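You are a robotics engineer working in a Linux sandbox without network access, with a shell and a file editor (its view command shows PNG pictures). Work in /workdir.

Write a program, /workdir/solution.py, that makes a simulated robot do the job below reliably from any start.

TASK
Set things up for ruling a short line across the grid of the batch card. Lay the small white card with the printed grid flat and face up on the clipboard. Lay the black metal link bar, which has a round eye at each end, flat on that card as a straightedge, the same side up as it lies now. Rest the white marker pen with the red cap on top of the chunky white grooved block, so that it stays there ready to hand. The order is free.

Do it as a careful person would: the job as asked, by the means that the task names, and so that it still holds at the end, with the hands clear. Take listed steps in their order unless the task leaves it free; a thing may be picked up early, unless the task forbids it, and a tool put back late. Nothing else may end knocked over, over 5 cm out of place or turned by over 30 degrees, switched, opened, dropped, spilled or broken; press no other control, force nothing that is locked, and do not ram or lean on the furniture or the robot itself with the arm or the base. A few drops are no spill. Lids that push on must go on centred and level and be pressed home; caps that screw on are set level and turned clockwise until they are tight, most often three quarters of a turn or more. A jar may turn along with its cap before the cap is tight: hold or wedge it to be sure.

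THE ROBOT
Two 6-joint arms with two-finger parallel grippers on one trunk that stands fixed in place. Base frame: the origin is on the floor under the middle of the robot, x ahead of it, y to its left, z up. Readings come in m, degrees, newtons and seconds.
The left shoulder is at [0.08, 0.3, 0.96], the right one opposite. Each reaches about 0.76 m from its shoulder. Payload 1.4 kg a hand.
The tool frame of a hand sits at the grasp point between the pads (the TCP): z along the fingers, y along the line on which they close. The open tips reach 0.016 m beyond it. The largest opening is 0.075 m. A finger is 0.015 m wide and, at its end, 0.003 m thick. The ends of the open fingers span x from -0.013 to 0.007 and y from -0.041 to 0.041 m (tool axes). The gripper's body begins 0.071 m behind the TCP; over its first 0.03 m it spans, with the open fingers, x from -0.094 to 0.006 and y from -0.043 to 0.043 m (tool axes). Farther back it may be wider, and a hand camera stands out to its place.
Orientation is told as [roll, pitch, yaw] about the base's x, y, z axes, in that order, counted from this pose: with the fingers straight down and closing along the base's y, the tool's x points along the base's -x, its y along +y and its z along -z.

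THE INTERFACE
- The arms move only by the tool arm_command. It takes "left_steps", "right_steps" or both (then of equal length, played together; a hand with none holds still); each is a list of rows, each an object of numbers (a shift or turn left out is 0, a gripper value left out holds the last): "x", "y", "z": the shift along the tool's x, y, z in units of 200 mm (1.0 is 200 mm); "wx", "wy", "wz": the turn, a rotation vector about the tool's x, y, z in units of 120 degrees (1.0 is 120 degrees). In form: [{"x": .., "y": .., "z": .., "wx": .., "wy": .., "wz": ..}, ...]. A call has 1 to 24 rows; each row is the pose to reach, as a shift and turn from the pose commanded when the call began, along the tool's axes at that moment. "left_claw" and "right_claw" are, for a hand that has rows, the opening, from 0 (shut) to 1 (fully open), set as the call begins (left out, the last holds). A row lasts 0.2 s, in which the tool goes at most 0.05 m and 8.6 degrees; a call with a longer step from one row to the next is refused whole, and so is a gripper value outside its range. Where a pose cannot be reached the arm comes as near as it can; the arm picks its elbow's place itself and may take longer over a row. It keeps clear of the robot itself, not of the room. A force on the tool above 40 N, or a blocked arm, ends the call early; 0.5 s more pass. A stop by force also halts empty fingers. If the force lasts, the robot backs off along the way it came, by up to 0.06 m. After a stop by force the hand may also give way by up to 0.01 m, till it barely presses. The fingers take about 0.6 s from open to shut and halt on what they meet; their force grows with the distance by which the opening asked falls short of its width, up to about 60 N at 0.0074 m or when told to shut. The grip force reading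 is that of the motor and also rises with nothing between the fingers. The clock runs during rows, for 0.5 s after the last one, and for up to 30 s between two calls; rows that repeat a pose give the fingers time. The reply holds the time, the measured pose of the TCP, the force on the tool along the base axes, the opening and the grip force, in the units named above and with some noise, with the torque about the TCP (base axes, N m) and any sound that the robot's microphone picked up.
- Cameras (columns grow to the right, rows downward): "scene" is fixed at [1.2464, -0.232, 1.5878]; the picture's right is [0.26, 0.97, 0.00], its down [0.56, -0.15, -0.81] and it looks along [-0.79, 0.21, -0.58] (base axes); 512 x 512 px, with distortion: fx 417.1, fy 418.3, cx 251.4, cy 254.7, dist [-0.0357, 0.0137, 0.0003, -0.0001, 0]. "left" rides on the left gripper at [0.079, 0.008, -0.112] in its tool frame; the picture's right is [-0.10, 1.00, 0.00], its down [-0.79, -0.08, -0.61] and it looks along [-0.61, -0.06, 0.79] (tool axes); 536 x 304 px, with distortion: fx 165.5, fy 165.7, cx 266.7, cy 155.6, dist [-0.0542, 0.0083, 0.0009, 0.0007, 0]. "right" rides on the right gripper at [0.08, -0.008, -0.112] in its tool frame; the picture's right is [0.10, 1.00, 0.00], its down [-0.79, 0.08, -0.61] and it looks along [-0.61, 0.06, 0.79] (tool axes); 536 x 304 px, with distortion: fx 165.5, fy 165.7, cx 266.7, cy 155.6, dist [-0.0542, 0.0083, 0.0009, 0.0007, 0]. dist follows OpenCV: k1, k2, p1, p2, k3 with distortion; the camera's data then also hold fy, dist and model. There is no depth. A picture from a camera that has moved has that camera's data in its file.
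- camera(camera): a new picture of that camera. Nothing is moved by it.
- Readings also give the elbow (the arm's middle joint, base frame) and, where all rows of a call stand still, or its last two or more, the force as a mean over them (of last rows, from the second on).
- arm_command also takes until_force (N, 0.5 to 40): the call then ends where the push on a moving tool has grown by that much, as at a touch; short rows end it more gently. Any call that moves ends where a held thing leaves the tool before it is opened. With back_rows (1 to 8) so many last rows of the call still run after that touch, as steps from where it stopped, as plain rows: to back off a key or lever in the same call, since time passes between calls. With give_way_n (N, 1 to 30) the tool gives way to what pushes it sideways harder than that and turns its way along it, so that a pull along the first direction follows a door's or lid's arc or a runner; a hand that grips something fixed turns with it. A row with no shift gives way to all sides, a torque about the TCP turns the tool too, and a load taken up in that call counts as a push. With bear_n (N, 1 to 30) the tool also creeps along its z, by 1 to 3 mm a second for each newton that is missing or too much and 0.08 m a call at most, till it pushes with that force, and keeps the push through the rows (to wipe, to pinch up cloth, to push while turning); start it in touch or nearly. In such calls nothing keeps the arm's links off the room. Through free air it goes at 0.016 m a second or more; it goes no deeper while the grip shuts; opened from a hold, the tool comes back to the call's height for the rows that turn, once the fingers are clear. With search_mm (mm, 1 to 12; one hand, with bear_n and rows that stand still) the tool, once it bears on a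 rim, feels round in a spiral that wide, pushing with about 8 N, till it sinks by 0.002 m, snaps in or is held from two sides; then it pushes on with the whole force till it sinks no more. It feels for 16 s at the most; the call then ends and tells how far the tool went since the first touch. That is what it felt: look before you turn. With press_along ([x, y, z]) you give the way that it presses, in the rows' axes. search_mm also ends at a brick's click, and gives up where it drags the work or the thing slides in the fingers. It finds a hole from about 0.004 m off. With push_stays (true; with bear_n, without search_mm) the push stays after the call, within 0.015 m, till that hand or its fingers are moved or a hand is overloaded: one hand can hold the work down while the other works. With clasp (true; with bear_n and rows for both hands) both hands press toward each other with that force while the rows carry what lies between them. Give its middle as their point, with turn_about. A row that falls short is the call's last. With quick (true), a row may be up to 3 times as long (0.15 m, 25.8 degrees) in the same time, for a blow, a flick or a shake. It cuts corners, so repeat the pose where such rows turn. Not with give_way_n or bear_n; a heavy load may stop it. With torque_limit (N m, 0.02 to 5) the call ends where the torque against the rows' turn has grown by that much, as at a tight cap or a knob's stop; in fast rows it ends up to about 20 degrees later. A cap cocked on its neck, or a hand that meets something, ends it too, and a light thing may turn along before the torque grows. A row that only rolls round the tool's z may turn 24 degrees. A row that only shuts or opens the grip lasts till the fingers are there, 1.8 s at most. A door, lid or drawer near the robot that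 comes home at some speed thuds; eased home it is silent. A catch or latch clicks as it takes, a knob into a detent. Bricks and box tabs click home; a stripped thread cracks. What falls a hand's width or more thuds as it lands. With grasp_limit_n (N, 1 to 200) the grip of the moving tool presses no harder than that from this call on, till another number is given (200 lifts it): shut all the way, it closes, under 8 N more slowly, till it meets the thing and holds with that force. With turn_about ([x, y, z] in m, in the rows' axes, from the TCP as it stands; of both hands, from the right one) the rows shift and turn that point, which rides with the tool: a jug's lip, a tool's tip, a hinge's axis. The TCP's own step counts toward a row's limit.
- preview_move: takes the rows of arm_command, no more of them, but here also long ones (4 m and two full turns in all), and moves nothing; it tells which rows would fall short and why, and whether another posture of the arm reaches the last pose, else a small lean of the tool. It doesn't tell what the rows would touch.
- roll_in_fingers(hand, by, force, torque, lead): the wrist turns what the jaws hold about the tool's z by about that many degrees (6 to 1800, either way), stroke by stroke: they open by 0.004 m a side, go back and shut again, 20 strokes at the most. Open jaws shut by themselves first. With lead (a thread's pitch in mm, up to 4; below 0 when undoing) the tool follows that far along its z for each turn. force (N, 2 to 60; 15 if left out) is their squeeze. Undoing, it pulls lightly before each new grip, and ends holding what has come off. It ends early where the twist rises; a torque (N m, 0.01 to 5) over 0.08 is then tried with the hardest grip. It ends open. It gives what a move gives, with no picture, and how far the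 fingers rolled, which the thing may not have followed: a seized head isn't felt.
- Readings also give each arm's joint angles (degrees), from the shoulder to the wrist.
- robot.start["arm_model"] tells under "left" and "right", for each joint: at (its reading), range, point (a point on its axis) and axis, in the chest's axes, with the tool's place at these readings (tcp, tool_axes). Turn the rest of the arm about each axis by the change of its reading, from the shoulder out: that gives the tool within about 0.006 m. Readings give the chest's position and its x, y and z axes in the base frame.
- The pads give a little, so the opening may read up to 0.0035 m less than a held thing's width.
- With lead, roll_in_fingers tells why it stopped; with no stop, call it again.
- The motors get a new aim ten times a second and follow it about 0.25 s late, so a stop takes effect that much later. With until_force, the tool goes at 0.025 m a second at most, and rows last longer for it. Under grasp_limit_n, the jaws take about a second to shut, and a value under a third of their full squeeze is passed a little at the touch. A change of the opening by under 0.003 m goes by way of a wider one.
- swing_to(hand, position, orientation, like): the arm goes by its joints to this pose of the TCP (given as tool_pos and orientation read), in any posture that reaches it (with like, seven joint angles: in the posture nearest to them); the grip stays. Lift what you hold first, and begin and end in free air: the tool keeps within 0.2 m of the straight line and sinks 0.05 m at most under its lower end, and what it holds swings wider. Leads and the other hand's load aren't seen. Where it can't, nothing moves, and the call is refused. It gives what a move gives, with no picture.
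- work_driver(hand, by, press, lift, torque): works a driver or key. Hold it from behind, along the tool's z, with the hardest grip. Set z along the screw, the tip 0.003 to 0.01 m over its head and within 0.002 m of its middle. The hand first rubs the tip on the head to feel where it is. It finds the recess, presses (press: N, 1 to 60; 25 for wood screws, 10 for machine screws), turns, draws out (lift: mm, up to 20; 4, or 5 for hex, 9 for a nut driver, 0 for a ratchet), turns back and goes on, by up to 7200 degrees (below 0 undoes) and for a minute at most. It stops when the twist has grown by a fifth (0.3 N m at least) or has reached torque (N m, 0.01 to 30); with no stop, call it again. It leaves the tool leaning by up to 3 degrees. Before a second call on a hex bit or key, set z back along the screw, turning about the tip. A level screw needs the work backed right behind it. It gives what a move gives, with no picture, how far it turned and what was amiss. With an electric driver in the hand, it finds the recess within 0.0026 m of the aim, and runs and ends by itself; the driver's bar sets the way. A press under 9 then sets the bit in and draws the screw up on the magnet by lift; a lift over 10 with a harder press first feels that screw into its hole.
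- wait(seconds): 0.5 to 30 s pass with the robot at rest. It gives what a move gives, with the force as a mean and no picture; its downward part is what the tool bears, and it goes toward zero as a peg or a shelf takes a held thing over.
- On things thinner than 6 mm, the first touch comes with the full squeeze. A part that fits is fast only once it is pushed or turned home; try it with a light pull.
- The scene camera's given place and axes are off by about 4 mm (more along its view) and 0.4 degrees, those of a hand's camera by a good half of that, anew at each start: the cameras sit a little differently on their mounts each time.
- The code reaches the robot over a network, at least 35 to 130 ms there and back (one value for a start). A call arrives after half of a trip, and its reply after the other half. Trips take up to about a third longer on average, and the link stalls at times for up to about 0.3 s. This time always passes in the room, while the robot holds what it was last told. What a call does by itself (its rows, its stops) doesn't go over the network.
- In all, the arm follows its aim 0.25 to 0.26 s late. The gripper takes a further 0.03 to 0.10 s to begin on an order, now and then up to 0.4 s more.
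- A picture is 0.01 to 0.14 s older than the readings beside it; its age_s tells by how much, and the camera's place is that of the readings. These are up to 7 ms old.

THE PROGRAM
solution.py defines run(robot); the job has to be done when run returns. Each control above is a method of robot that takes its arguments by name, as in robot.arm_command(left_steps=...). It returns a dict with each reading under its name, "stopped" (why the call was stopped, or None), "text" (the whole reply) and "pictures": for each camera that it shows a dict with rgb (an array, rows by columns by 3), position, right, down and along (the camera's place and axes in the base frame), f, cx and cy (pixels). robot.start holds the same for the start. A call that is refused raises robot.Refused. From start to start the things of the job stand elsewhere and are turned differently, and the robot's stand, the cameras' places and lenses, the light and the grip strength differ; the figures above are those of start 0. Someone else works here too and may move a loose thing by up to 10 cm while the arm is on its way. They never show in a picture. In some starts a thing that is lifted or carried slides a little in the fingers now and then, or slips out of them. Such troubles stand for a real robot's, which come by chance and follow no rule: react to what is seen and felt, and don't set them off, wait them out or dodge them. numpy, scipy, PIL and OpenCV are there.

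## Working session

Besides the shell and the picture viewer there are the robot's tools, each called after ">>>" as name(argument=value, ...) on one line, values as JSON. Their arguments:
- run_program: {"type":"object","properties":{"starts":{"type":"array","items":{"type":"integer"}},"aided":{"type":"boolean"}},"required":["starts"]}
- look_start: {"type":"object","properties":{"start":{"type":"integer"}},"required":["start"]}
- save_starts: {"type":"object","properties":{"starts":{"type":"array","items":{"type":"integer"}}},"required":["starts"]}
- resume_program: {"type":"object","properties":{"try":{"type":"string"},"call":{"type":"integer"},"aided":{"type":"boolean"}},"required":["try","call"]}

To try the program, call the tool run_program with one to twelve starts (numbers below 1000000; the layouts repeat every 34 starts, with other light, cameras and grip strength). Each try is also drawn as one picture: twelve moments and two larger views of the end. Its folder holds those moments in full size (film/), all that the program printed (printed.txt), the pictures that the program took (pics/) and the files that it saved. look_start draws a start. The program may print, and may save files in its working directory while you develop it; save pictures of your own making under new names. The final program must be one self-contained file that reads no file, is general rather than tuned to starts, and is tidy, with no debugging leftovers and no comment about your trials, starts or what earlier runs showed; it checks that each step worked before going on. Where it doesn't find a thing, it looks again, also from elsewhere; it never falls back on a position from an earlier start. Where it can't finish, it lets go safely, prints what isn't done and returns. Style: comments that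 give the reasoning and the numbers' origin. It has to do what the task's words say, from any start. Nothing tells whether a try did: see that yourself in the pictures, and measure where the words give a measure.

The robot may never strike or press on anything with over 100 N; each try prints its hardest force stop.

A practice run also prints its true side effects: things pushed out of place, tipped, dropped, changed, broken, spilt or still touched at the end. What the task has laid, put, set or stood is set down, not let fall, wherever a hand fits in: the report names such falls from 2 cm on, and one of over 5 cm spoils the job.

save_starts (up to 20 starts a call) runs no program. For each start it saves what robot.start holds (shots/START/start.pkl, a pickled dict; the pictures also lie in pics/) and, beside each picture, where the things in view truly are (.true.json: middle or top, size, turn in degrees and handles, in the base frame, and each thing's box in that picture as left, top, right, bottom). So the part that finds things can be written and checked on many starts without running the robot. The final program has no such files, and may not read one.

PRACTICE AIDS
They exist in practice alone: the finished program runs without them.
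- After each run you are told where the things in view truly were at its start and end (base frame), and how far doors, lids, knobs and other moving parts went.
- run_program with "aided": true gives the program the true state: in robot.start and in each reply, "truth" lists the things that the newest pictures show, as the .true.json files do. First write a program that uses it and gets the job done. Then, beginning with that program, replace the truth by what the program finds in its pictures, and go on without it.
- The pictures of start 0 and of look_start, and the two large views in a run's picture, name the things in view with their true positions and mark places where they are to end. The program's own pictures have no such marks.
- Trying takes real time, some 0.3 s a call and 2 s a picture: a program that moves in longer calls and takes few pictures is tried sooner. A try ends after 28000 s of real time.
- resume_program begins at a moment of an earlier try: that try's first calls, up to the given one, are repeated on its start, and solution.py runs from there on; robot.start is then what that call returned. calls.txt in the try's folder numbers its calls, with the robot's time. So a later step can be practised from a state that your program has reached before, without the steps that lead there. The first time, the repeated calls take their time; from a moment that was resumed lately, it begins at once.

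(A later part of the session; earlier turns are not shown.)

```bash
cd /workdir && sed -n 1,420p solution.py
```

```text
"""Set things up for ruling a line: the batch card on the clipboard, the link bar on the card,
and the marker pen on the grooved block.

Things are found by fitting their outlines and contrasts to the pictures. The same fits to the
bench, the clipboard and the block tell how far each hand really is from its readings. The right
hand slides the card over the bench's edge, pinches it there and lays it on the clipboard; the left
hand then moves the link and the marker. Every step begins with a new look, and a part of the job
counts as done only once it has been seen to be done.
"""
from functools import partial

import cv2
import numpy as np
from scipy.ndimage import maximum_filter
from scipy.spatial.transform import Rotation

# ------------------------------------------------------------------------------------------
# Poses: 4 x 4 matrices, in metres and degrees. All helpers work on whole stacks of them.
# ------------------------------------------------------------------------------------------


def shift(x=0.0, y=0.0, z=0.0):
    x, y, z = np.broadcast_arrays(x, y, z)
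    pose = np.tile(np.eye(4), x.shape + (1, 1))
    pose[..., :3, 3] = np.stack([x, y, z], -1)
    return pose


def turn(axis, degrees):
    angle = np.radians(degrees)
    i, j = {"x": (1, 2), "y": (2, 0), "z": (0, 1)}[axis]
    pose = np.tile(np.eye(4), angle.shape + (1, 1))
    pose[..., i, i] = pose[..., j, j] = np.cos(angle)
    pose[..., j, i], pose[..., i, j] = np.sin(angle), -np.sin(angle)
    return pose


def spin(vector):
    """The turn by a rotation vector."""
    poses = np.tile(np.eye(4), (np.size(vector) // 3, 1, 1))
    poses[:, :3, :3] = Rotation.from_rotvec(np.reshape(vector, (-1, 3)), degrees=True).as_matrix()
    return poses.reshape(np.shape(vector)[:-1] + (4, 4))


def lying(x, y, z, yaw):
    return shift(x, y, z) @ turn("z", yaw)


def place(pose):
    return pose[..., :3, 3]


def yaw_of(pose):
    return np.degrees(np.arctan2(pose[..., 1, 0], pose[..., 0, 0]))


def apply(pose, points):
    return np.asarray(points) @ np.swapaxes(pose[..., :3, :3], -1, -2) + pose[..., None, :3, 3]


def difference(to, start):
    """Shift and rotation vector, both in base axes, that lead from one pose to another."""
    way, rotation = place(to) - place(start), to[..., :3, :3] @ np.swapaxes(start[..., :3, :3], -1, -2)
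    vector = Rotation.from_matrix(rotation.reshape(-1, 3, 3)).as_rotvec(degrees=True)
    return np.concatenate([way, vector.reshape(way.shape)], -1)


def moved(pose, change):
    """The pose after such a difference: it turns about its own origin."""
    result = spin(change[..., 3:]) @ pose
    result[..., :3, 3] = place(pose) + change[..., :3]
    return result


def apart(one, other):
    """How far apart two poses are; a degree counts as 1.5 mm, as at the end of a hand-sized thing."""
    return norm(difference(one, other) * np.repeat([1, 0.0015], 3), axis=-1)


def wrap(degrees, period=360):
    return (degrees + period / 2) % period - period / 2


def lack(value, wanted, unit):
    """A cost for falling short of what is wanted: 1 at one unit short, 4 at two."""
    return (np.maximum(wanted - value, 0) / unit)**2


def grid(*axes):
    """All combinations of the given values, one to a row."""
    return np.stack(np.meshgrid(*axes, indexing="ij"), -1).reshape(-1, len(axes)).astype(float)


inverse, norm = np.linalg.inv, np.linalg.norm

# ------------------------------------------------------------------------------------------
# The arm. Lengths and joint ranges are those of robot.start["arm_model"].
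# ------------------------------------------------------------------------------------------

DOWN = turn("y", 180)                # the tool at orientation [0, 0, 0]
ARM_FOOT = {"left": (0.06, 0.3, 0.96), "right": (0.06, -0.3, 0.96)}    # on the first axis
SHOULDER, UPPER_ARM, FOREARM, WRIST = 0.02, 0.264, 0.2522, 0.074
ELBOW_STRAIGHT = 13.76               # the elbow's reading when the arm is stretched
WRIST_TO_TCP = (0.044, 0.0, 0.1663)
HOME = np.array([0, 8, 118, 54, 0, 0])                   # elbow bent, fingers straight down
JOINT_LIMITS = np.array([148, 118, 175, 88, 88, 118])    # of each range, the end that the arm can come near


def joints(hand, pose):
    """The six joint angles for a tool pose, and the reach that the arm has to spare there."""
    wrist = place(pose) - pose[..., :3, :3] @ WRIST_TO_TCP - ARM_FOOT[hand]
    swivel = np.arctan2(wrist[..., 1], wrist[..., 0])
    in_plane = turn("z", -np.degrees(swivel)) @ pose
    pitch = np.arctan2(in_plane[..., 0, 2], in_plane[..., 2, 2]) % (2 * np.pi)
    side = np.arcsin(np.clip(in_plane[..., 1, 2], -1, 1))
    rest = turn("y", 180 - np.degrees(pitch)) @ in_plane
    roll = np.arctan2(rest[..., 0, 1], -rest[..., 0, 0])
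    out = np.hypot(wrist[..., 0], wrist[..., 1]) - SHOULDER - WRIST * np.sin(pitch)
    up = wrist[..., 2] - WRIST * np.cos(pitch)
    span = np.hypot(out, up)
    bend = np.arccos(np.clip((span**2 - UPPER_ARM**2 - FOREARM**2) / (2 * UPPER_ARM * FOREARM), -1, 1))
    lift = np.arctan2(out, up) - np.arctan2(FOREARM * np.sin(bend), UPPER_ARM + FOREARM * np.cos(bend))
    elbow = bend + np.radians(ELBOW_STRAIGHT)
    angles = np.stack([swivel, lift, elbow, pitch - lift - elbow, side, roll], -1)
    return np.degrees(angles), UPPER_ARM + FOREARM - span


def tool_pose(hand, angles):
    swivel, lift, elbow, pitch, side, roll = np.moveaxis(angles, -1, 0)
    return (shift(*ARM_FOOT[hand]) @ turn("z", swivel) @ shift(x=SHOULDER)
            @ turn("y", lift) @ shift(z=UPPER_ARM)
            @ turn("y", elbow - ELBOW_STRAIGHT) @ shift(z=FOREARM)
            @ turn("y", pitch + ELBOW_STRAIGHT) @ shift(z=WRIST)
            @ turn("x", -side) @ turn("z", roll) @ shift(*WRIST_TO_TCP))


def heading_to(hand, point):
    return np.degrees(np.arctan2(point[1] - ARM_FOOT[hand][1], point[0] - ARM_FOOT[hand][0]))


def pointing(heading, tilt, roll=0.0):
    """Fingers tilted from straight down toward a heading, then rolled about themselves."""
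    return turn("z", heading) @ turn("y", -np.asarray(tilt)) @ DOWN @ turn("z", roll)


def read_pose(reply, hand):
    roll, pitch, yaw = reply[hand + "_orientation"]
    return shift(*reply[hand + "_tool_pos"]) @ turn("z", yaw) @ turn("y", pitch) @ turn("x", roll) @ DOWN


# ------------------------------------------------------------------------------------------
# What the things look like. Sizes are in mm, measured on rectified pictures, in each thing's
# own frame: origin under its middle, x along its length, z up.
# ------------------------------------------------------------------------------------------

LIGHT, RED, INK = range(3)           # the layers that View makes of a picture


def line(a, b, spacing=10.0):
    """Evenly spread points between two ends."""
    a, b = np.array(a, float), np.array(b, float)
    count = max(1, round(norm(b - a) / spacing))
    return a + np.outer((np.arange(count) + 0.5) / count, b - a)


def rectangle(x0, x1, y0, y1, z):
    return [(x0, y0, z), (x1, y0, z), (x1, y1, z), (x0, y1, z), (x0, y0, z)]


def arc(x, radius, z, first=0, last=360, y=0):
    angles = np.radians(np.linspace(first, last, round((last - first) / 36) + 1))
    return [(x + radius * np.cos(a), y + radius * np.sin(a), z) for a in angles]


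class Shape:
    """Edges, and pairs of point sets that differ in one layer of the picture."""

    def __init__(self, radius, edge_share=0.5, knob=()):
        self.radius, self.edge_share = radius / 1000, edge_share
        self.knob = np.float32(knob) / 1000      # a ball (x, y, z, radius) that hides lower parts
        self.edges = np.zeros((0, 10), np.float32)
        self.contrasts = []

    def edge(self, corners, sign, layer=LIGHT, spacing=10.0, round_by=0.0, half_height=0.0):
        """An outline, anticlockwise. sign: +1 if the layer is higher inside, -1 if lower, 0 if
        either. For a rod (round_by) or an upright wall (half_height) give the middle line:
        where the outline is seen then depends on the viewpoint."""
        for a, b in zip(corners, corners[1:]):
            along = np.subtract(b, a) / norm(np.subtract(b, a))
            rows = [[*point / 1000, *along, round_by / 1000, half_height / 1000, sign, layer]
                    for point in line(a, b, spacing)]
            self.edges = np.vstack([self.edges, np.float32(rows)])

    def contrast(self, layer, high, low, full, ratio=1, broad=True):
        """The layer is higher at the high points than ratio times at the low ones; full is the
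        difference that counts in full. Broad contrasts show even from a few mm off."""
        self.contrasts.append((layer, np.float32(high) / 1000, np.float32(low) / 1000, full, ratio, broad))

    def past_knob(self, points, poses):
        """1 for each point that the knob leaves in sight of a camera at the origin, else 0."""
        if not len(self.knob):
            return np.ones(len(points), np.float32)
        rays, knob = apply(poses, points), apply(poses, self.knob[None, :3])
        share = np.minimum((rays * knob).sum(-1, keepdims=True) / (rays * rays).sum(-1, keepdims=True), 1)
        return np.float32((norm(rays * share - knob, axis=-1) > self.knob[3]) | (points[:, 2] > self.knob[2]))


def bench_shape():
    """The origin is the front left corner of the top. The red tag and the black sensor box
    give a hold along the front edge, which looks the same everywhere."""
    shape = Shape(600)
    for y0, y1 in ((0, -420), (-590, -1100)):
        shape.edge([(0, y0, 0), (0, y1, 0)], +1, spacing=14)
        shape.edge([(0, y0, -38.6), (0, y1, -38.6)], 0, spacing=35)
    shape.edge([(500, 0, 0), (0, 0, 0)], +1, spacing=18)
    tag = [(15, 1), (-10, 1), (-30, -10), (-45, -27)]
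    shape.edge([(x, -426, z) for x, z in tag], +1, RED, spacing=7)
    shape.edge([(x, -585, z) for x, z in tag[::-1]], +1, RED, spacing=7)
    shape.edge(rectangle(167, 211, -767, -723, 7), -1, spacing=14, half_height=7)
    for inside, outside in ((-436, -416), (-575, -595)):
        shape.contrast(RED, grid([-12, -4], inside, 0), grid([-12, -4], outside, 0), 0.4)
    shape.contrast(LIGHT, grid(8, [-30, -90, -330, -400, -620, -700, -800], 0),
                   grid(-6, [-30, -90, -330, -400, -620, -700, -800], 0), 0.6)
    return shape


def clipboard_shape():
    """An A4 sheet in a dark border, with the clip at +y and the print on the -x half."""
    shape = Shape(170)
    shape.edge(rectangle(-105.5, 105.5, -148.7, 148.7, 4), +1, spacing=13)
    for side in (-1, 1):
        shape.contrast(LIGHT, grid(side * 99, [-120, 0, 120], 4), grid(side * 110, [-120, 0, 120], 4), 0.8)
    shape.contrast(LIGHT, grid([-80, 80], [-139, 139], 4), grid([-80, 80], [-152, 156], 4), 0.8)
    rows = range(-110, 110, 11)
    shape.contrast(INK, grid(range(-85, -25, 6), rows, 4), grid(range(15, 50, 6), rows, 4), 0.04, broad=False)
    clip = range(-45, 46, 6)
    shape.contrast(INK, grid(clip, range(120, 141, 5), 8), grid(clip, range(-138, -119, 5), 4), 0.1, broad=False)
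    return shape


def block_shape():
    """Two end pieces with two screws each; between them, past the cross grooves, a low lane
    on the -y side and two steps on the +y side."""
    shape = Shape(110)
    for face in ((56, 109, -40, 40, 58), (-109, -56, -40, 40, 58), (-39, 39, -40, -8, 57),
                 (-41, 41, -3.5, 40, 65), (-18.5, 18.5, 12, 40, 71)):
        shape.edge(rectangle(*face), 0, spacing=12)
    for end in (-1, 1):
        top = np.vstack([grid([end * 66, end * 80], [-27, 0, 27], 58), grid(end * 95, [-10, 10], 58)])
        shape.contrast(LIGHT, top, grid(end * 48, [-30, -15, 0, 15, 30], 57), 0.15)
        for y in (-26, 26):
            shape.edge(arc(end * 95.3, 4, 58, y=y)[::2], -1)
            shape.contrast(INK, [(end * 95.3, y, 58)], top[top[:, 1] * y >= 0], 0.2, ratio=4)
    return shape


def card_shape():
    """The heading tells the card from other paper; its edges hardly show on the clipboard."""
    shape = Shape(55, edge_share=0.3)
    shape.edge(rectangle(-63.5, 63.5, -38, 38, 1.5), +1)
    letters = [[(-39, 17), (-39, 26.4), (-32, 26), (-32, 22), (-38, 21.7), (-31, 20.5), (-31.5, 17.3), (-39, 17)],
               [(-27.7, 16), (-23, 27), (-18.3, 16)], [(-26, 19.5), (-20, 19.5)],
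               [(-17.5, 26.4), (-8.3, 26.4)], [(-13, 26), (-13, 16)],
               [(3, 24.5), (-1.3, 26.6), (-5, 25), (-6, 21.6), (-5, 18.2), (-1.3, 16.7), (3, 18.8)],
               [(6.9, 16), (6.9, 27)], [(14.8, 16), (14.8, 27)], [(7, 21.7), (14.8, 21.7)],
               [(28.3, 16), (28.3, 27), (22.8, 19), (30.5, 19)], [(37.6, 16), (37.6, 27), (32.1, 19), (39.8, 19)]]
    strokes = np.vstack([line((*a, 1.5), (*b, 1.5), 2.5) for path in letters for a, b in zip(path, path[1:])])
    band = grid(np.arange(-43, 43.1, 1.5), [13.5, 17, 20, 23, 26, 29.5], 1.5)
    gaps = band[norm(band[:, None] - strokes, axis=2).min(1) > 2.4]
    margin = np.vstack([grid([-30, 0, 30], [33.5, 4, -13, -31], 1.5), grid([-51, 51], [21.5, -13], 1.5)])
    rules = np.array([8.4, 0, -8.4, -16.8, -25.2])
    for xs in ([-36, -30, -23], [-13, -5, 7, 13], [27, 32, 37]):
        shape.contrast(INK, grid(xs, 21.5, 1.5), margin, 0.08, ratio=2.5)
    for x0, x1 in ((-45, -17), (-17, 12), (12, 45)):
        shape.contrast(INK, *[p[(p[:, 0] >= x0) & (p[:, 0] < x1)] for p in (strokes, gaps)], 0.2, broad=False)
    shape.contrast(INK, grid(range(-50, 51, 20), rules, 1.5), grid(range(-50, 51, 20), rules - 4.2, 1.5),
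                   0.04, broad=False)
    return shape


def dark_bar(shape, z):
    """Add the tests for a black shank at this height, with lighter ground beside it and past its small end."""
    shank = grid([-26, -14, -2, 10], 0, z)
    for ground in (grid([-32, -18, -4, 10], -24, z - 4), grid([-32, -18, -4, 10], 24, z - 4),
                   arc(-48.5, 28, 7, 126, 234)):
        shape.contrast(LIGHT, ground, shank, 0.8)
    return shank


def free_ends(shape):
    """Add the tests that tell a link without its pale bush from a stretch of a long dark border."""
    for ground, eye in (((73, 0, 16), (50, 0, 16)), ((-70, 0, 11), (-52, 0, 11))):
        shape.contrast(LIGHT, [ground], [eye], 0.6)


LINK_OUTLINE = arc(-48.5, 11.2, 7, 50, 310) + [(27, -10.7, 7)] + arc(43, 16.4, 7, -135, 135) + [(-38, 7.7, 7)]


def link_shape():
    """The pale bush stands out of the big eye at +x, on the side that has to stay up."""
    shape = Shape(55, knob=(43, 0, 20.5, 12.5))
    shape.edge(LINK_OUTLINE, -1, spacing=7, half_height=6.7)
    for x, wall, top, ring, hole in ((43, 16, 25.3, 12, 4.8), (-48.5, 11, 14, 8.5, 3.8)):
        shape.edge([(x, 0, 1), (x, 0, 13), (x, 0, 1)], -1, spacing=6, round_by=wall)
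        shape.edge(arc(x, ring, top), +1)
        shape.edge(arc(x, hole, top)[::2], -1)
    black = np.vstack([dark_bar(shape, 12), arc(43, 14.5, 5)[1:]])
    shape.contrast(LIGHT, arc(43, 8, 25.3)[1::2], black, 1.0)
    return shape


def link_on_edge_shape(side):
    """After a fall the link may stand on the rims of its eyes, with the bush toward side * y."""
    shape = Shape(55)
    for x0, x1, z, half in ((-54, -43, 11.2, 10.6), (-36, -5, 12.7, 8.4), (-5, 26, 14.5, 10), (35, 51, 16.4, 15.6)):
        shape.edge([(x0, -6.8, z), (x1, -6.8, z)], -1, spacing=8, half_height=half)
        shape.edge([(x1, 6.8, z), (x0, 6.8, z)], -1, spacing=8, half_height=half)
    for x, y0, y1, z, radius, sign in ((-48.5, -6, 6, 11.2, 11.2, -1), (43, -6, 6, 16.4, 16.4, -1),
                                       (43, side * 9, side * 16, 16.4, 9, 0)):
        shape.edge([(x, y0, z), (x, y1, z), (x, y0, z)], sign, spacing=4 if sign else 2, round_by=radius)
    shape.edge([(37, side * 18.3, 16.4), (49, side * 18.3, 16.4)], 0, spacing=2, half_height=11.5)
    dark_bar(shape, 15)
    free_ends(shape)
    shape.contrast(LIGHT, grid([30, 43, 56], -side * 24, 16), grid([33, 43, 53], 0, [16, 26]), 0.6)
    return shape


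def link_upside_down_shape():
    """Then it is black all over, and the bush raises the big eye by 11 mm."""
    shape = Shape(55)
    shape.edge([(x, y, z + 0.107 * (x + 60)) for x, y, z in LINK_OUTLINE], -1, spacing=7, half_height=6.7)
    dark_bar(shape, 16)
    free_ends(shape)
    shape.contrast(LIGHT, arc(43, 30, 20, -108, 108), arc(43, 11, 25)[1:], 0.8)
    return shape


def marker_shape():
    """A white barrel between the red cap at +x and a red plug."""
    shape = Shape(60)
    for x0, x1, radius, sign, layer, spacing in ((22, 62, 9.2, +1, RED, 5), (-67, -60, 8.2, +1, RED, 4),
                                                 (-58, 18, 8.2, 0, LIGHT, 10)):
        shape.edge([(x0, 0, 9), (x1, 0, 9), (x0, 0, 9)], sign, layer, spacing, round_by=radius)
    for x, z, radius, way in ((21, 17, 0, -1), (-60, 17, 0, 1), (57.5, 9, 10.5, 1), (-59, 9, 10.5, -1)):
        shape.edge([(x, -4 * way, z), (x, 4 * way, z)], +1, RED, spacing=2.5, round_by=radius)
    cap, barrel = grid([32, 44, 56], 0, 14), grid([-46, -36, -6, 6], 0, 14)
    for side in (-1, 1):
        shape.contrast(RED, cap, cap + (0, side * 22, -3), 0.4)
    shape.contrast(RED, cap, np.vstack([barrel[2:], [(95, 0, 9)]]), 0.4)
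    shape.contrast(RED, [(-64, 0, 15)], [(-46, 0, 14), (-64, 21, 11), (-64, -21, 11)], 0.25)
    shape.contrast(LIGHT, barrel, cap, 0.5)
    return shape


SHAPES = {"bench": bench_shape(), "clipboard": clipboard_shape(), "block": block_shape(),
          "card": card_shape(), "link": link_shape(), "marker": marker_shape(),
          "link, bush left": link_on_edge_shape(1), "link, bush right": link_on_edge_shape(-1),
          "link, bush down": link_upside_down_shape()}


# ------------------------------------------------------------------------------------------
# Pictures
# ------------------------------------------------------------------------------------------


class View:
    """One picture. Poses given to its methods are in the camera's frame (right, down, along)."""

    def __init__(self, picture):
        self.lens = [float(picture[key]) for key in ("f", "fy", "cx", "cy")]
        self.distortion = [float(value) for value in picture["dist"][:4]]
        self.told = np.eye(4)                    # the camera's pose as the robot reports it
        self.told[:3] = np.transpose([picture[key] for key in ("right", "down", "along", "position")])
        self.pose = self.told                    # and as World has corrected it
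        rgb = cv2.GaussianBlur(np.float32(picture["rgb"]), (0, 0), 0.6)
        red, green, blue = cv2.split(rgb)
        # Ratios make all three layers the same in sun and shade. Blue is left out of the
        # lightness, so that the bench's blue rim is dark against its top.
        light = np.log((red + green) / 2 + 15)
        redness = np.clip((red - np.maximum(green, blue)) / (red + 25), 0, 1)
        ink = np.minimum(cv2.morphologyEx(light, cv2.MORPH_BLACKHAT, np.ones((11, 11))), 0.7)
        self.layers = [light, redness, ink]
        self.soft_layers = [cv2.GaussianBlur(layer, (0, 0), 1.2) for layer in self.layers]
        self.slopes = cv2.merge([cv2.Sobel(layer, -1, *order) / 8
                                 for layer in (light, redness) for order in ((1, 0), (0, 1))])
        self.soft_slopes = 2 * cv2.GaussianBlur(self.slopes, (0, 0), 2.5)
        self.clear = np.zeros(light.shape, np.float32)       # 1 where nothing known is in the way
        self.clear[3:-3, 3:-3] = 1

    def pixels(self, points):
        (fx, fy, cx, cy), (k1, k2, p1, p2) = self.lens, self.distortion
        depth = np.maximum(points[..., 2], 1e-3)
        x, y = points[..., 0] / depth, points[..., 1] / depth
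        r2 = np.minimum(x * x + y * y, 5)        # beyond the picture's corners the model fails
        gain = 1 + r2 * (k1 + k2 * r2) + 2 * (p1 * y + p2 * x)
        return np.stack([fx * (x * gain + p2 * r2) + cx, fy * (y * gain + p1 * r2) + cy], -1).clip(-3e3, 3e3)

    @staticmethod
    def sample(image, pixels):
        spots = np.float32(pixels).reshape(-1, pixels.shape[-2], 2)
        return cv2.remap(image, spots, None, cv2.INTER_LINEAR).reshape(pixels.shape[:-1] + image.shape[2:])

    def without(self, points, clear):
        """A mask, less what a convex body covers."""
        points = points[points[:, 2] > 0.4 * norm(points[:, :2], axis=1)]
        if not len(points):
            return clear
        hull = cv2.convexHull(np.int32(self.pixels(points)))
        return cv2.polylines(cv2.fillConvexPoly(clear.copy(), hull, 0), [hull], True, 0, 4)

    def outline(self, edges, poses):
        """Where the edge points are seen, and their outward normals in the picture."""
        poses = np.float32(poses)
        points, up = apply(poses, edges[:, :3]), poses[..., None, :3, 2]
        normals = np.cross(points, edges[:, 3:6] @ np.swapaxes(poses[..., :3, :3], -1, -2))
        normals /= norm(normals, axis=-1, keepdims=True) + 1e-9
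        points += normals * edges[:, 6:7] + up * edges[:, 7:8] * np.sign((normals * up).sum(-1, keepdims=True))
        return self.pixels(points), normals[..., :2] / (norm(normals[..., :2], axis=-1, keepdims=True) + 1e-9)

    def inward_slope(self, edges, pixels, normals, soft=False):
```

View /workdir/runs/056_start2005/film.png

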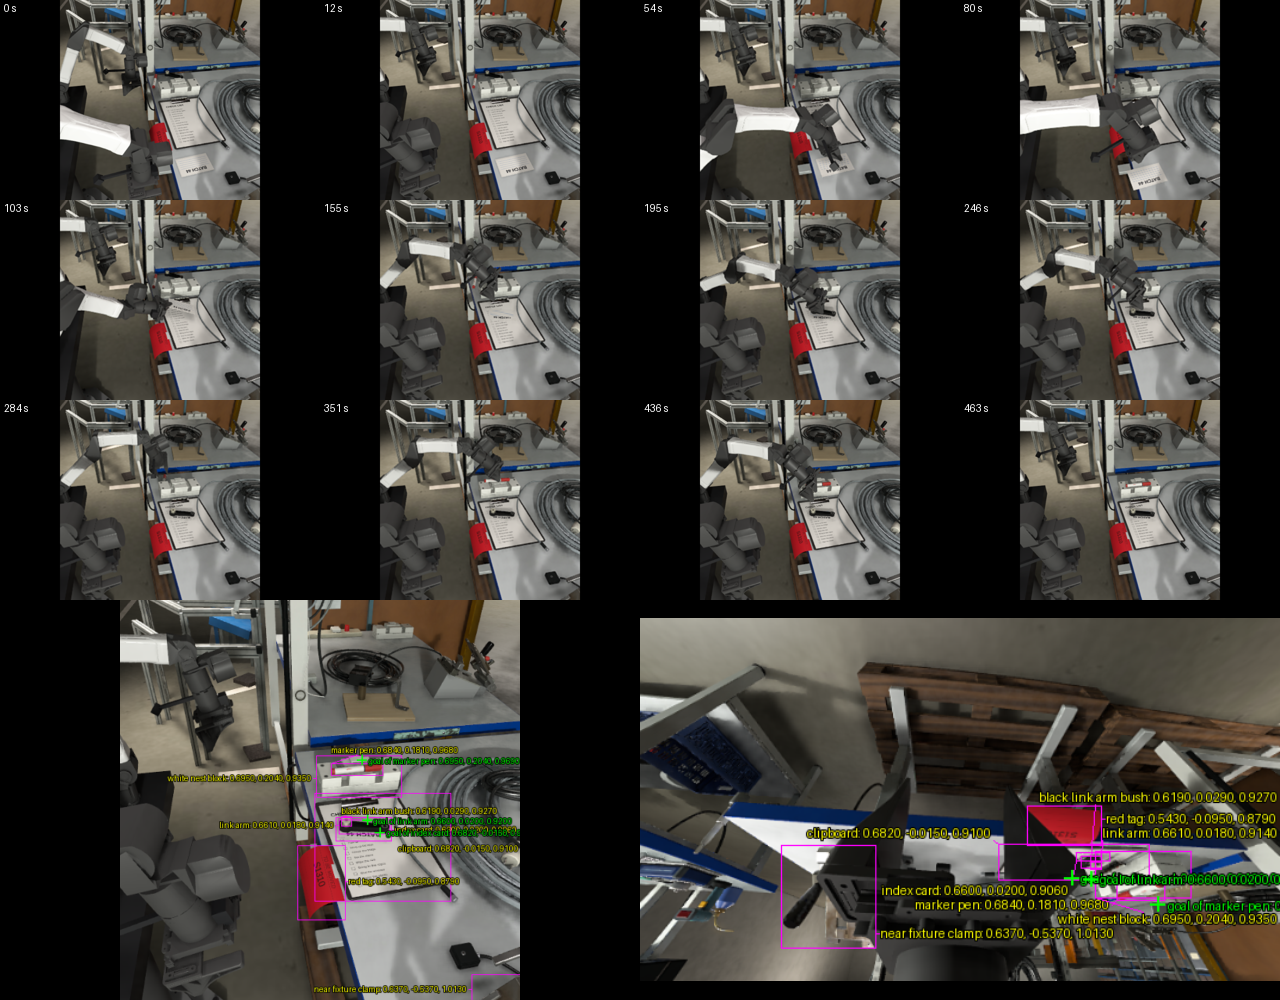

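```bash
cd /workdir && sed -n 420,900p solution.py
```

```text
    def inward_slope(self, edges, pixels, normals, soft=False):
        """The rise of each edge's layer per pixel toward the inside, and the square of its whole slope."""
        slopes = self.sample(self.soft_slopes if soft else self.slopes, pixels)
        across, down = (np.where(edges[:, 9] == RED, slopes[..., 2 + i], slopes[..., i]) for i in (0, 1))
        return -across * normals[..., 0] - down * normals[..., 1], across * across + down * down + 1e-9

    def edge_strength(self, edges, pixels, normals, soft=False):
        """0 to 1 for each point: is there an edge of the right kind and direction?"""
        inward, whole = self.inward_slope(edges, pixels, normals, soft)
        inward = np.where(edges[:, 8] == 0, abs(inward), np.maximum(inward * edges[:, 8], 0))
        # 3 % a pixel is about twice the grain; the power halves the score at 24 degrees off.
        return inward / (inward + 0.03) * np.square(np.square(inward * inward / whole))

    def score(self, shape, poses, clear, stage):
        """How well a shape fits at each pose, up to 1. Stage 0 tests only the broad contrasts,
        stage 1 everything in the softened picture, stage 2 everything in the sharp one.
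        What is hidden counts as a poor fit, but not as evidence against."""
        hidden, poses, terms = 0.25, np.float32(poses), []
        for layer, high, low, full, ratio, broad in shape.contrasts:
            if broad or stage:
                means, scatter, shown = [], 0, 1
                for points in (high, low):
                    pixels = self.pixels(apply(poses, points))
                    seen = self.sample(clear, pixels) * shape.past_knob(points, poses)
                    values = self.sample((self.layers if stage == 2 else self.soft_layers)[layer], pixels)
                    shares = seen / (seen.sum(-1, keepdims=True) + 1e-6)
                    means.append((values * shares).sum(-1))
                    scatter += np.sqrt((np.square(values - means[-1][:, None]) * shares).sum(-1))
                    shown = np.minimum(shown, 2.5 * seen.mean(-1))
                # In clutter the points of one set differ as much as the two sets do.
                term = np.tanh(1.5 * (means[0] - ratio * means[1]) / np.hypot(full, (0.6, 1, 1.3)[stage] * scatter))
                terms.append(shown * term + (1 - shown) * hidden)
        # A geometric mean, so that one failed test outweighs several passed by chance.
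        contrast = np.exp(np.log(np.maximum(terms, 0) + 0.1 + 0.07 * np.minimum(terms, 0)).mean(0)) - 0.1
        if not stage:
            return contrast
        pixels, normals = self.outline(shape.edges, poses)
        seen = self.sample(clear, pixels)
        edges = self.edge_strength(shape.edges, pixels, normals, stage == 1) * seen + (1 - seen) * hidden
        counted = shape.past_knob(shape.edges[:, :3], poses)
        return shape.edge_share * (edges * counted).sum(-1) / counted.sum(-1) + (1 - shape.edge_share) * contrast

    def search(self, shape, pose_at, low, high, clear):
        """The best (score, pose in the base frame) among pose_at(*shifts, angle) with arguments
        from low to high. The peaks of a 6 mm grid are climbed in ever finer steps."""
        to_camera = inverse(self.pose)
        mm = np.array([0.001] * (len(low) - 1) + [np.degrees(0.0013 / shape.radius)])

        def rate(spots, stage):
            flat = spots.reshape(-1, len(mm))
            parts = [self.score(shape, to_camera @ pose_at(*flat[i:i + 4000].T), clear, stage)
                     for i in range(0, len(flat), 4000)]
            return np.concatenate(parts).reshape(spots.shape[:-1])

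        axes = [np.linspace(a, b, round((b - a) / step) + 1) for a, b, step in zip(low, high, 6 * mm)]
        spots = np.stack(np.meshgrid(*axes), -1)
        few = spots[..., 0].size < 2000          # then the costly test can be afforded at once
        scores = rate(spots, int(few))
        peaks = few | (scores == maximum_filter(scores, 3, mode="nearest"))
        spots, scores = spots[peaks], scores[peaks]
        steps = grid(*np.outer(mm, [0, -1, 1]))
        rounds = ([(20, 3, 1), (10, 2, 1), (8, 1.5, 2)] if few else
                  [(300, 3, 0), (60, 3, 1), (30, 3, 1), (15, 2, 1), (15, 1.5, 2)])
        for keep, step, stage in rounds + [(6, 1.5, 2), (4, 1, 2), (3, 1, 2), (2, 0.5, 2)]:
            spots = spots[np.argsort(-scores)[:keep]]
            if keep in (30, 15):                 # most shapes fit nearly as well end for end
                spots = np.vstack([spots, spots[:3] + np.append(0 * mm[1:], 180)])
            trials = spots[:, None] + steps * step
            rated = rate(trials, stage)
            spots, scores = trials[np.arange(len(trials)), rated.argmax(1)], rated.max(1)
        return scores.max(), pose_at(*spots[scores.argmax(), :, None])[0]


# ------------------------------------------------------------------------------------------
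# Where everything is
# ------------------------------------------------------------------------------------------

BENCH_TOP = 0.9
PAPER_TOP, BLOCK_TOP = 0.904, 0.958
HALF_SIZE = {"clipboard": (0.114, 0.16), "block": (0.109, 0.04), "card": (0.0635, 0.038),
             "link": (0.0595, 0.016), "marker": (0.0675, 0.01)}
HEIGHT = {"link": 0.026, "marker": 0.018}
# Scores just above those that other things reach by chance. An unlikely find needs more, as does
# a tipped link, which is no more than a dark bar; where a thing is well known to be, less will do.
GOOD_FIT = {"bench": 0.41, "clipboard": 0.57, "block": 0.64, "card": 0.59, "link": 0.64, "marker": 0.65}
DOUBT, FULL_TRUST = 0.07, 0.15
# Parts that hide a thing or look like it, as boxes in their landmark's frame.
PARTS = {"block": ("block", (-0.107, -0.038, 0.012), (0.107, 0.038, 0.058)),
         "clip": ("clipboard", (-0.048, 0.122, 0.006), (0.048, 0.152, 0.018)),
         "link": ("link", (-0.058, -0.012, 0.002), (0.058, 0.012, 0.016)),
         "marker": ("marker", (-0.067, -0.011, 0), (0.067, 0.011, 0.009)),
         "sensor": ("bench", (0.169, -0.765, 0.005), (0.209, -0.725, 0.02)),
         "tag": ("bench", (-0.045, -0.585, -0.01), (0.012, -0.426, 0)),
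         "rim": ("bench", (0, -0.3, -0.039), (0, 0, -0.008)),
         "coil": ("bench", (0.28, -0.7, 0), (0.6, -0.25, 0))}
IGNORED = {"block": [], "clipboard": ["block"], "card": ["block", "link", "clip", "tag", "sensor", "coil"],
           "link": ["block", "clip", "sensor", "rim", "coil"], "marker": ["block", "tag"]}
# The stretches of the bench, from its left end, that are searched one by one, and the one in
# which each thing is kept.
STRETCHES = [(-0.16, 0.006), (-0.3, -0.14), (-0.6, -0.28), (-0.86, -0.58)]
USUAL_STRETCH = {"link": 0, "marker": 0, "block": 1, "clipboard": 2, "card": 3}
# What belongs to the bench, as boxes measured from its front left corner.
FURNITURE = [((0, -1.6, -0.04), (0.8, 0, 0)),                    # the top
             ((0.06, 0.084, -0.04), (0.8, 0.8, 0)),              # the next bench
             ((-0.02, 0.088, -0.9), (0.11, 0.16, 1.0)),          # the post with its pipe and hook
             ((-0.05, -0.585, -0.045), (0.018, -0.426, 0)),      # the red tag
             ((0.045, -1.2, 0), (0.4, -0.84, 0.2)),              # the clamping fixture
             ((0.16, -0.85, 0.1), (0.24, -0.81, 0.17)),          # its swing stop
             ((0.167, -0.767, 0), (0.211, -0.723, 0.022)),       # the sensor box
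             ((0.28, -0.7, 0), (0.8, -0.2, 0.04))]               # the coil of cable
# What else a thing may lie on, as boxes in their landmark's frame, the lower ones first.
CLIP = (-0.052, 0.115, 0), (0.052, 0.16, 0.017)
SOLIDS = [("clipboard", (-0.114, -0.16, 0), (0.114, 0.16, 0.004)),
          ("clipboard", *CLIP),
          ("block", (-0.109, -0.04, 0), (0.109, 0.04, 0.058)),
          ("block", (-0.041, -0.003, 0), (0.041, 0.04, 0.065)),
          ("block", (-0.019, 0.008, 0), (0.019, 0.04, 0.071))]
NO_LOAD = np.zeros((0, 3))


def body(name):
    """Points all over the box that holds the link or the marker."""
    x, y = HALF_SIZE[name]
    return grid(np.linspace(-x, x, 7), [-y, y], [0, HEIGHT[name]])


def finger_corners(width):
    """The two fingers, in tool axes: pyramids with flat inner faces, as the hand cameras show."""
    finger = np.array([(0.007, 0, 0.016), (0.007, 0.003, 0.016), (-0.01, 0, 0.01), (-0.07, 0, -0.06),
                       (0.009, 0, -0.062), (0.009, 0.022, -0.062), (-0.02, 0.022, -0.08)])
    return [(finger + (0, width / 2, 0)) * (1, side, 1) for side in (-1, 1)]


# What else of a hand is in the picture, for its own camera and for the scene camera.
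PALM = [(x, side * y, z) for side in (-1, 1)
        for x, y, z in ((0.008, 0.046, -0.058), (-0.02, 0.06, -0.085), (-0.05, 0.06, -0.12))]
WHOLE_HAND = np.vstack([grid([-0.094, 0.006], [-0.045, 0.045], [-0.06, -0.24]), grid(0.09, [-0.03, 0.03], -0.112)])


class World:
    """A Kalman filter over the three large things and the errors of cameras and arms.

    The hands are several degrees from where they are read, which would be centimetres on the
    bench. So each picture is first fitted to the edges of bench, clipboard and block. An arm's
    error is modelled as joint offsets, large in the wrist, that leave the TCP's place nearly right
    in the home posture; a shift of the camera on its mount; and a remainder (play, sag) that holds
    only near the posture in which it was seen."""

    SIZE = 51
    SLOTS = {"bench": slice(0, 3), "clipboard": slice(3, 6), "block": slice(6, 9),
             "scene": slice(9, 15), "left": slice(15, 33), "right": slice(33, SIZE)}
    JOINTS, SHIFT, MOUNT, REST = slice(0, 6), slice(6, 9), slice(9, 12), slice(12, 18)
    REMAINDER = np.array([0.0025] * 3 + [0.4] * 3)

    def __init__(self, robot):
        self.robot = robot
        self.state = np.zeros(self.SIZE)
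        arm = [0.5] * 3 + [2.8] * 3 + [0.002] * 3 + [0.0025] * 3 + list(self.REMAINDER)    # the robot's stated errors
        self.spread = np.diag(np.square([0.0] * 9 + [0.005] * 3 + [0.4] * 3 + arm * 2))
        self.mounts = {hand: inverse(read_pose(robot.start, hand)) @ View(robot.start["pictures"][hand]).told
                       for hand in ARM_FOOT}
        self.reply = robot.start                 # the newest readings
        self.last_look = {}                      # hand: its read pose at its last picture
        self.things = {}                         # name: pose, as last seen
        self.loads = dict.fromkeys(ARM_FOOT, NO_LOAD)    # points of what each hand holds, in tool axes
        self.forms = {name: name for name in HALF_SIZE}  # which of SHAPES each thing shows
        self.handled = set()                     # the things that the fingers have been at
        self.trust = {}                          # name: by how much a fit at that pose may fall short
        self.surplus = 0.0                       # by how much the latest find was better than a good fit
        self.near_misses = []                    # (shortfall, pose) of the fits that were not good enough
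        self.lane_votes = 0.0
        self.random = np.random.default_rng(0)

    def nearness(self, hand, reading):
        """How much of the remainder still holds: it fades over 15 cm or 50 degrees."""
        change = difference(reading, self.last_look.get(hand, reading))
        return np.exp(-norm(change[..., :3], axis=-1) / 0.15 - norm(change[..., 3:], axis=-1) / 50)[..., None]

    def error(self, hand, reading, state):
        """What has to be added to a read pose to get the true one."""
        own, angles = state[..., self.SLOTS[hand]], joints(hand, reading)[0]
        error, at_home = (difference(tool_pose(hand, posture + own[..., self.JOINTS]), tool_pose(hand, posture))
                          for posture in (angles, HOME))
        error[..., :3] += own[..., self.SHIFT] - at_home[..., :3]
        return error + own[..., self.REST] * self.nearness(hand, reading)

    def true_pose(self, hand, reading):
        return moved(reading, self.error(hand, reading, self.state))

    def reading_for(self, hand, pose):
        return moved(pose, self.error(hand, pose, -self.state))

    def landmark_pose(self, name, state):
        x, y, yaw = np.moveaxis(state[..., self.SLOTS[name]], -1, 0)
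        return lying(x, y, BENCH_TOP, yaw)

    def note(self, name, pose, trust=FULL_TRUST, error=0.008):
        """Record a thing; a landmark starts afresh in the filter, with this error and one degree."""
        self.things[name], self.trust[name] = pose, min(trust, FULL_TRUST)
        if name in self.SLOTS:
            slot = self.SLOTS[name]
            self.state[slot] = *place(pose)[:2], yaw_of(pose)
            self.spread[slot, :] = self.spread[:, slot] = 0
            self.spread[slot, slot] = np.diag([error**2, error**2, 1.0])

    def look(self, camera):
        """A new picture with its corrected pose."""
        if camera != "scene":                    # the hand sways for a second after a move
            self.reply = self.robot.wait(seconds=1.0)
        view, slot = View(self.robot.camera(camera=camera)["pictures"][camera]), self.SLOTS[camera]
        if camera == "scene":
            def camera_pose(state):
                return moved(view.told, state[..., slot])

            for hand in ARM_FOOT:
                tool = self.true_pose(hand, read_pose(self.reply, hand))
                if place(tool)[2] > BENCH_TOP:
                    self.mask_hand(view, hand, inverse(view.told) @ tool, WHOLE_HAND)
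        else:
            mount = self.mounts[camera]
            reading = view.told @ inverse(mount)
            self.mask_hand(view, camera, inverse(mount), PALM)
            keep, noise = np.ones(self.SIZE), np.zeros(self.SIZE)
            keep[slot][self.REST] = 0.9 * self.nearness(camera, reading)
            noise[slot][self.REST] = self.REMAINDER * np.sqrt(1 - keep[slot][self.REST]**2)
            noise[3:9] = [0.0004, 0.0004, 0.1] * 2                   # loose things may creep
            self.state *= keep
            self.spread = self.spread * np.outer(keep, keep) + np.diag(noise**2)
            self.last_look[camera] = reading

            def camera_pose(state):
                tool = moved(reading, self.error(camera, reading, state))
                return tool @ shift(*np.moveaxis(state[..., slot][..., self.MOUNT], -1, 0)) @ mount
        if "bench" in self.things:
            self.register(view, camera_pose)
        view.pose = camera_pose(self.state)
        if "block" in self.things:
            self.check_block_side(view)
        return view

    def mask_hand(self, view, hand, tool, housing):
        for part in finger_corners(self.reply[hand + "_width"]) + [housing, self.loads[hand]]:
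            view.clear = view.without(apply(tool, part), view.clear)

    def check_block_side(self, view):
        """The block looks much the same end for end, so all pictures vote on where its lane is."""
        both = self.things["block"] @ turn("z", [0, 180])
        self.lane_votes += view.score(SHAPES["block"], inverse(view.pose) @ both, view.clear, 2) @ (1, -1)
        if self.lane_votes < 0:
            self.state[self.SLOTS["block"]][2] += 180
            self.things["block"], self.lane_votes = both[1], -self.lane_votes

    def unhidden(self, view, camera_pose, parts=("block",)):
        """The clear part of a picture, less where these parts of the landmarks are."""
        clear = view.clear
        for name, low, high in (PARTS[part] for part in parts):
            if name in self.things:
                box = grid(*np.linspace(low, high, 5).T)
                clear = view.without(apply(inverse(camera_pose) @ self.things[name], box), clear)
        return clear

    def register(self, view, camera_pose):
        """Update the filter from the landmarks' edges, if a large enough share of them fits."""
        names = [name for name in self.SLOTS if name in self.things]
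        edges = np.vstack([SHAPES[name].edges for name in names])
        on_block = np.concatenate([[name == "block"] * len(SHAPES[name].edges) for name in names])

        def outline(state):
            to_camera = inverse(camera_pose(state))
            parts = [view.outline(SHAPES[name].edges, to_camera @ self.landmark_pose(name, state)) for name in names]
            return [np.concatenate(part, -2) for part in zip(*parts)]

        def slopes(state, normals):
            nudges = np.diag(np.sqrt(np.diag(self.spread)) * 0.1 + 1e-9)
            pixels = outline(np.vstack([state, state + nudges]))[0]
            return ((pixels[1:] - pixels[0]) * normals).sum(-1).T / np.diag(nudges)

        def settle(state):
            """Pull the outline onto the nearest fitting edges, with a shrinking catch range."""
            for step, catch in enumerate((8, 5, 4, 3, 2.5, 2)):
                pixels, normals = outline(state)
                if step % 3 == 0:
                    slope, past_block = slopes(state, normals), self.unhidden(view, camera_pose(state))
                offsets = np.arange(-catch - 0.5, catch + 0.6, 0.5)
                probes = pixels + offsets[:, None, None] * normals
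                seen = worth * np.where(on_block, view.sample(view.clear, pixels), view.sample(past_block, pixels))
                strength = view.edge_strength(edges, probes, normals) * view.sample(view.clear, probes)
                steepness = abs(view.inward_slope(edges, probes, normals)[0])
                strength *= steepness == maximum_filter(steepness, (3, 1))
                strength = strength[1:-1] * np.exp(-(offsets[1:-1, None] / catch)**2)
                gaps, found = offsets[1 + strength.argmax(0)], strength.max(0) * seen
                wanted = gaps + slope @ (state - self.state)
                for _ in range(2):
                    # Neighbouring points share their errors, so each counts as 1.4 pixels of noise.
                    weights = 0.5 * found / (1 + (gaps / (0.4 * catch))**2)**2
                    spread = np.linalg.solve(np.eye(self.SIZE) + self.spread @ (slope.T * weights) @ slope, self.spread)
                    change = spread @ (slope.T * weights) @ wanted
                    gaps = wanted - slope @ change
                state = self.state + change
            surprise = change @ (slope.T * weights) @ gaps           # squared, in standard deviations
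            return found.sum() - 0.2 * seen.sum() - surprise / 4, found.sum() / (seen.sum() + 5), state, spread

        # Distant points crowd into few pixels and tell less.
        gaps = norm(np.diff(outline(self.state)[0], axis=0), axis=1)
        worth = np.minimum(np.minimum(np.r_[gaps, 6], np.r_[6, gaps]) / 6, 1)
        guesses = self.random.multivariate_normal(self.state, self.spread, 2500, check_valid="ignore")
        pixels, normals = outline(guesses)
        merit = ((view.edge_strength(edges, pixels, normals, True) - 0.2) * view.sample(view.clear, pixels)) @ worth
        starts = [self.state, *guesses[np.argsort(-merit)[:9]]]
        _, fit, state, spread = max(map(settle, starts), key=lambda result: result[0])
        if fit > 0.35:                           # chance matches reach about 0.25
            self.state, self.spread = state, (spread + spread.T) / 2
            self.things.update({name: self.landmark_pose(name, state) for name in names})

    def obstacles(self, but=()):
        """Boxes (pose, low corner, high corner) that the hands keep clear of, the bench's top first."""
        bench = self.things["bench"]
        boxes = [(bench, low, high) for low, high in FURNITURE]
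        for name, top in HEIGHT.items():
            if name in self.things and name not in but:
                x, y = HALF_SIZE[name]
                boxes.append((self.things[name], (-x, -y, 0), (x, y, top)))
        return boxes + [(self.things[name], low, high) for name, low, high in SOLIDS[1:]
                        if name in self.things and name not in but]

    def local(self, name, points):
        """Points of the base frame in a thing's own."""
        return apply(inverse(self.things[name]), points)

    def surface(self, points):
        """The height of whatever is uppermost at these points."""
        height = np.full(points.shape[:-1], BENCH_TOP)
        for name, low, high in SOLIDS:
            x, y, _ = np.moveaxis(self.local(name, points), -1, 0)
            height[(x > low[0]) & (x < high[0]) & (y > low[1]) & (y < high[1])] = BENCH_TOP + high[2]
        return height

    def resting(self, name, x, y, yaw):
        """The poses in which a thing comes to rest there: on those two points under its middle
        line, one in each half, that hold its middle highest."""
        if name in self.SLOTS:
            return lying(x, y, BENCH_TOP, yaw)
        along = np.array([0.2, 0.55, 0.9]) * HALF_SIZE[name][0]
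        back, front = (self.surface(apply(lying(x, y, 0, yaw), grid(end * along, 0, 0))) for end in (-1, 1))
        slopes = ((front[:, None] - back[..., None]) / (along + along[:, None])).reshape(len(x), -1)
        heights = np.tile(front, 3) - slopes * np.tile(along, 3)
        best = range(len(x)), heights.argmax(1)
        return lying(x, y, heights[best], yaw) @ turn("y", -np.degrees(np.arctan(slopes[best])))

    def inset(self, pose):
        """How far a pose lies inside the bench's front and left edges."""
        x, y, _ = place(inverse(self.things["bench"]) @ pose)
        return min(x, -y)

    def lies_low(self, name):
        """On the bench or the clipboard, not on the block or the clip."""
        return place(self.things[name])[2] < PAPER_TOP + 0.003

    def regions(self, name, within):
        """Where to seek a thing, as (middle, half size, parts to ignore, allowance), the likeliest first.
        Where it is expected, part of it will do; where it has no business, it has to show clearly."""
        corner, pose = place(self.things["bench"])[:2], self.things.get(name)
        if self.trust.get(name):
            hiding = [part for part in IGNORED[name] if part in ("block", "link") and self.lies_low(name)]
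            yield place(pose)[:2], 0.012, hiding, self.trust[name]
        if pose is not None:
            yield place(pose)[:2], within or 0.13, IGNORED[name], 0.0
        if name in self.handled:
            yield place(self.things["block"])[:2], (0.1, 0.05), [], 0.0
            yield place(self.things["clipboard"] @ shift(y=0.15))[:2], (0.07, 0.04), ["block"], 0.0
        if pose is None or within is None:
            for index in np.argsort(abs(np.arange(len(STRETCHES)) - USUAL_STRETCH[name])):
                right, left = STRETCHES[index]
                yield (corner + (0.16, (left + right) / 2), (0.16, (left - right) / 2), IGNORED[name],
                       0.0 if index == USUAL_STRETCH[name] else -0.08)

    def spot(self, view, name, within=0.13, any_form=False, doubt=0.0):
        """Seek a thing in a picture, up to so far from where it is believed to be (None: all over
        the bench), and record it. False if it isn't seen. doubt raises the bar for a new place."""
        corner, pose = place(self.things["bench"])[:2], self.things.get(name)
        # Only the robot's own handling can have tipped a thing over.
        forms = [form for form in SHAPES if form.startswith(name) and any_form and name in self.handled]
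        best, found = -np.inf, None
        for middle, half, ignored, allowance in self.regions(name, within):
            expected = allowance > 0
            yaws = yaw_of(pose) + np.array([-7, 7]) if expected else (0, 355)
            low, high = np.c_[np.clip([middle - half, middle + half], corner - (0, 0.9), corner + (0.36, 0)), yaws]
            for form in forms if forms and not expected else [self.forms[name]]:
                tipped = form != name            # then the clip or the marker's shadow would pass for it
                clear = self.unhidden(view, view.pose, ignored + tipped * ["clip", "marker"])
                score, candidate = view.search(SHAPES[form], partial(self.resting, name), low, high, clear)
                surplus = score - GOOD_FIT[name] - DOUBT * tipped
                merit = surplus + 0.03 * expected                # in a close call the expected place wins
                shortfall = doubt * (not expected) - allowance - surplus
                if self.inset(candidate) < 0:
                    continue
                if shortfall > 0:
                    self.near_misses.append((shortfall, candidate))
                elif merit > best:
                    best, found = merit, (surplus, candidate, form)
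            if best > 0.1 and (found[2] == name or not expected):
                break
        if found is None:
            return False
        self.surplus, candidate, self.forms[name] = found
        if name == "block" and pose is not None:                 # which end is which is left to the vote
            candidate = candidate @ turn("z", 180 * round(yaw_of(inverse(pose) @ candidate) / 180))
        unmoved = pose is not None and apart(candidate, pose) < (0.008 if name in self.SLOTS else 0.02)
        trust = max(self.surplus, 0) + unmoved * self.trust.get(name, 0)
        # The filter knows a landmark better than one picture does, unless it has clearly been moved.
        if name in self.SLOTS and (unmoved or self.surplus < 0):
            self.trust[name] = min(max(trust, self.trust[name]), FULL_TRUST)
            return unmoved
        self.note(name, candidate, trust)
        return True

# ------------------------------------------------------------------------------------------
# Moving an arm
# ------------------------------------------------------------------------------------------

FULL_OPENING = 0.075
STEADY_REACH = 0.02                  # with less reach to spare the arm begins to wobble


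def finger_points(width):
    """Points along the fingers' outer edges, in tool axes."""
    return np.vstack([np.linspace(finger[1], finger[base], 6)
                      for finger in finger_corners(width) for base in (3, 5)])


# The rest of the hand as balls (x, y, z, radius) in tool axes: body, camera, wrist.
HAND_BALLS = np.vstack([grid([-0.004, -0.044, -0.084], [-0.038, 0, 0.038], [-0.08, -0.1], 0.01),
                        grid(0.079, [-0.016, 0.016], -0.112, 0.02),
                        grid(-0.044, 0, [-0.13, -0.17, -0.21], 0.042)])


def clearance(poses, points, boxes, radii=0.0):
    """For each pose, the least distance from the points that ride with it to the boxes."""
    least = np.full(poses.shape[:-2], np.inf)
    for pose, low, high in boxes:
        local = apply(np.float32(inverse(pose) @ poses), np.float32(points))
        outside = np.maximum(np.float32(low) - local, local - np.float32(high))
        distance = norm(np.maximum(outside, 0), axis=-1) + np.minimum(outside.max(-1), 0)
        least = np.minimum(least, (distance - radii).min(-1))
    return least


def fine_way(poses):
    """The straight lines from each pose to the next, in steps of 3 mm or 2 degrees."""
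    way = [poses[0]]
    for start, end in zip(poses, poses[1:]):
        count = int(apart(end, start) / 0.003) + 1
        way.extend(moved(start, np.outer(np.arange(1, count + 1) / count, difference(end, start))))
    return np.array(way)


class Arm:
    """Takes true poses, and turns them into commands for the soft, slightly miscalibrated arm."""

    def __init__(self, world, hand):
        self.world, self.hand = world, hand
        self.command = self.reading              # rows count from the last commanded pose
        self.calibrated = False
        self.misses = []                         # where along a thing the fingers have tried it in vain
        self.least_width = 0.0                   # fingers that close further have lost their load

    @property
    def reading(self):
        return read_pose(self.world.reply, self.hand)

    @property
    def pose(self):
        return self.world.true_pose(self.hand, self.reading)

    @property
    def width(self):
        return self.world.reply[self.hand + "_width"]

    @property
    def holding(self):
        return len(self.world.loads[self.hand]) > 0
```

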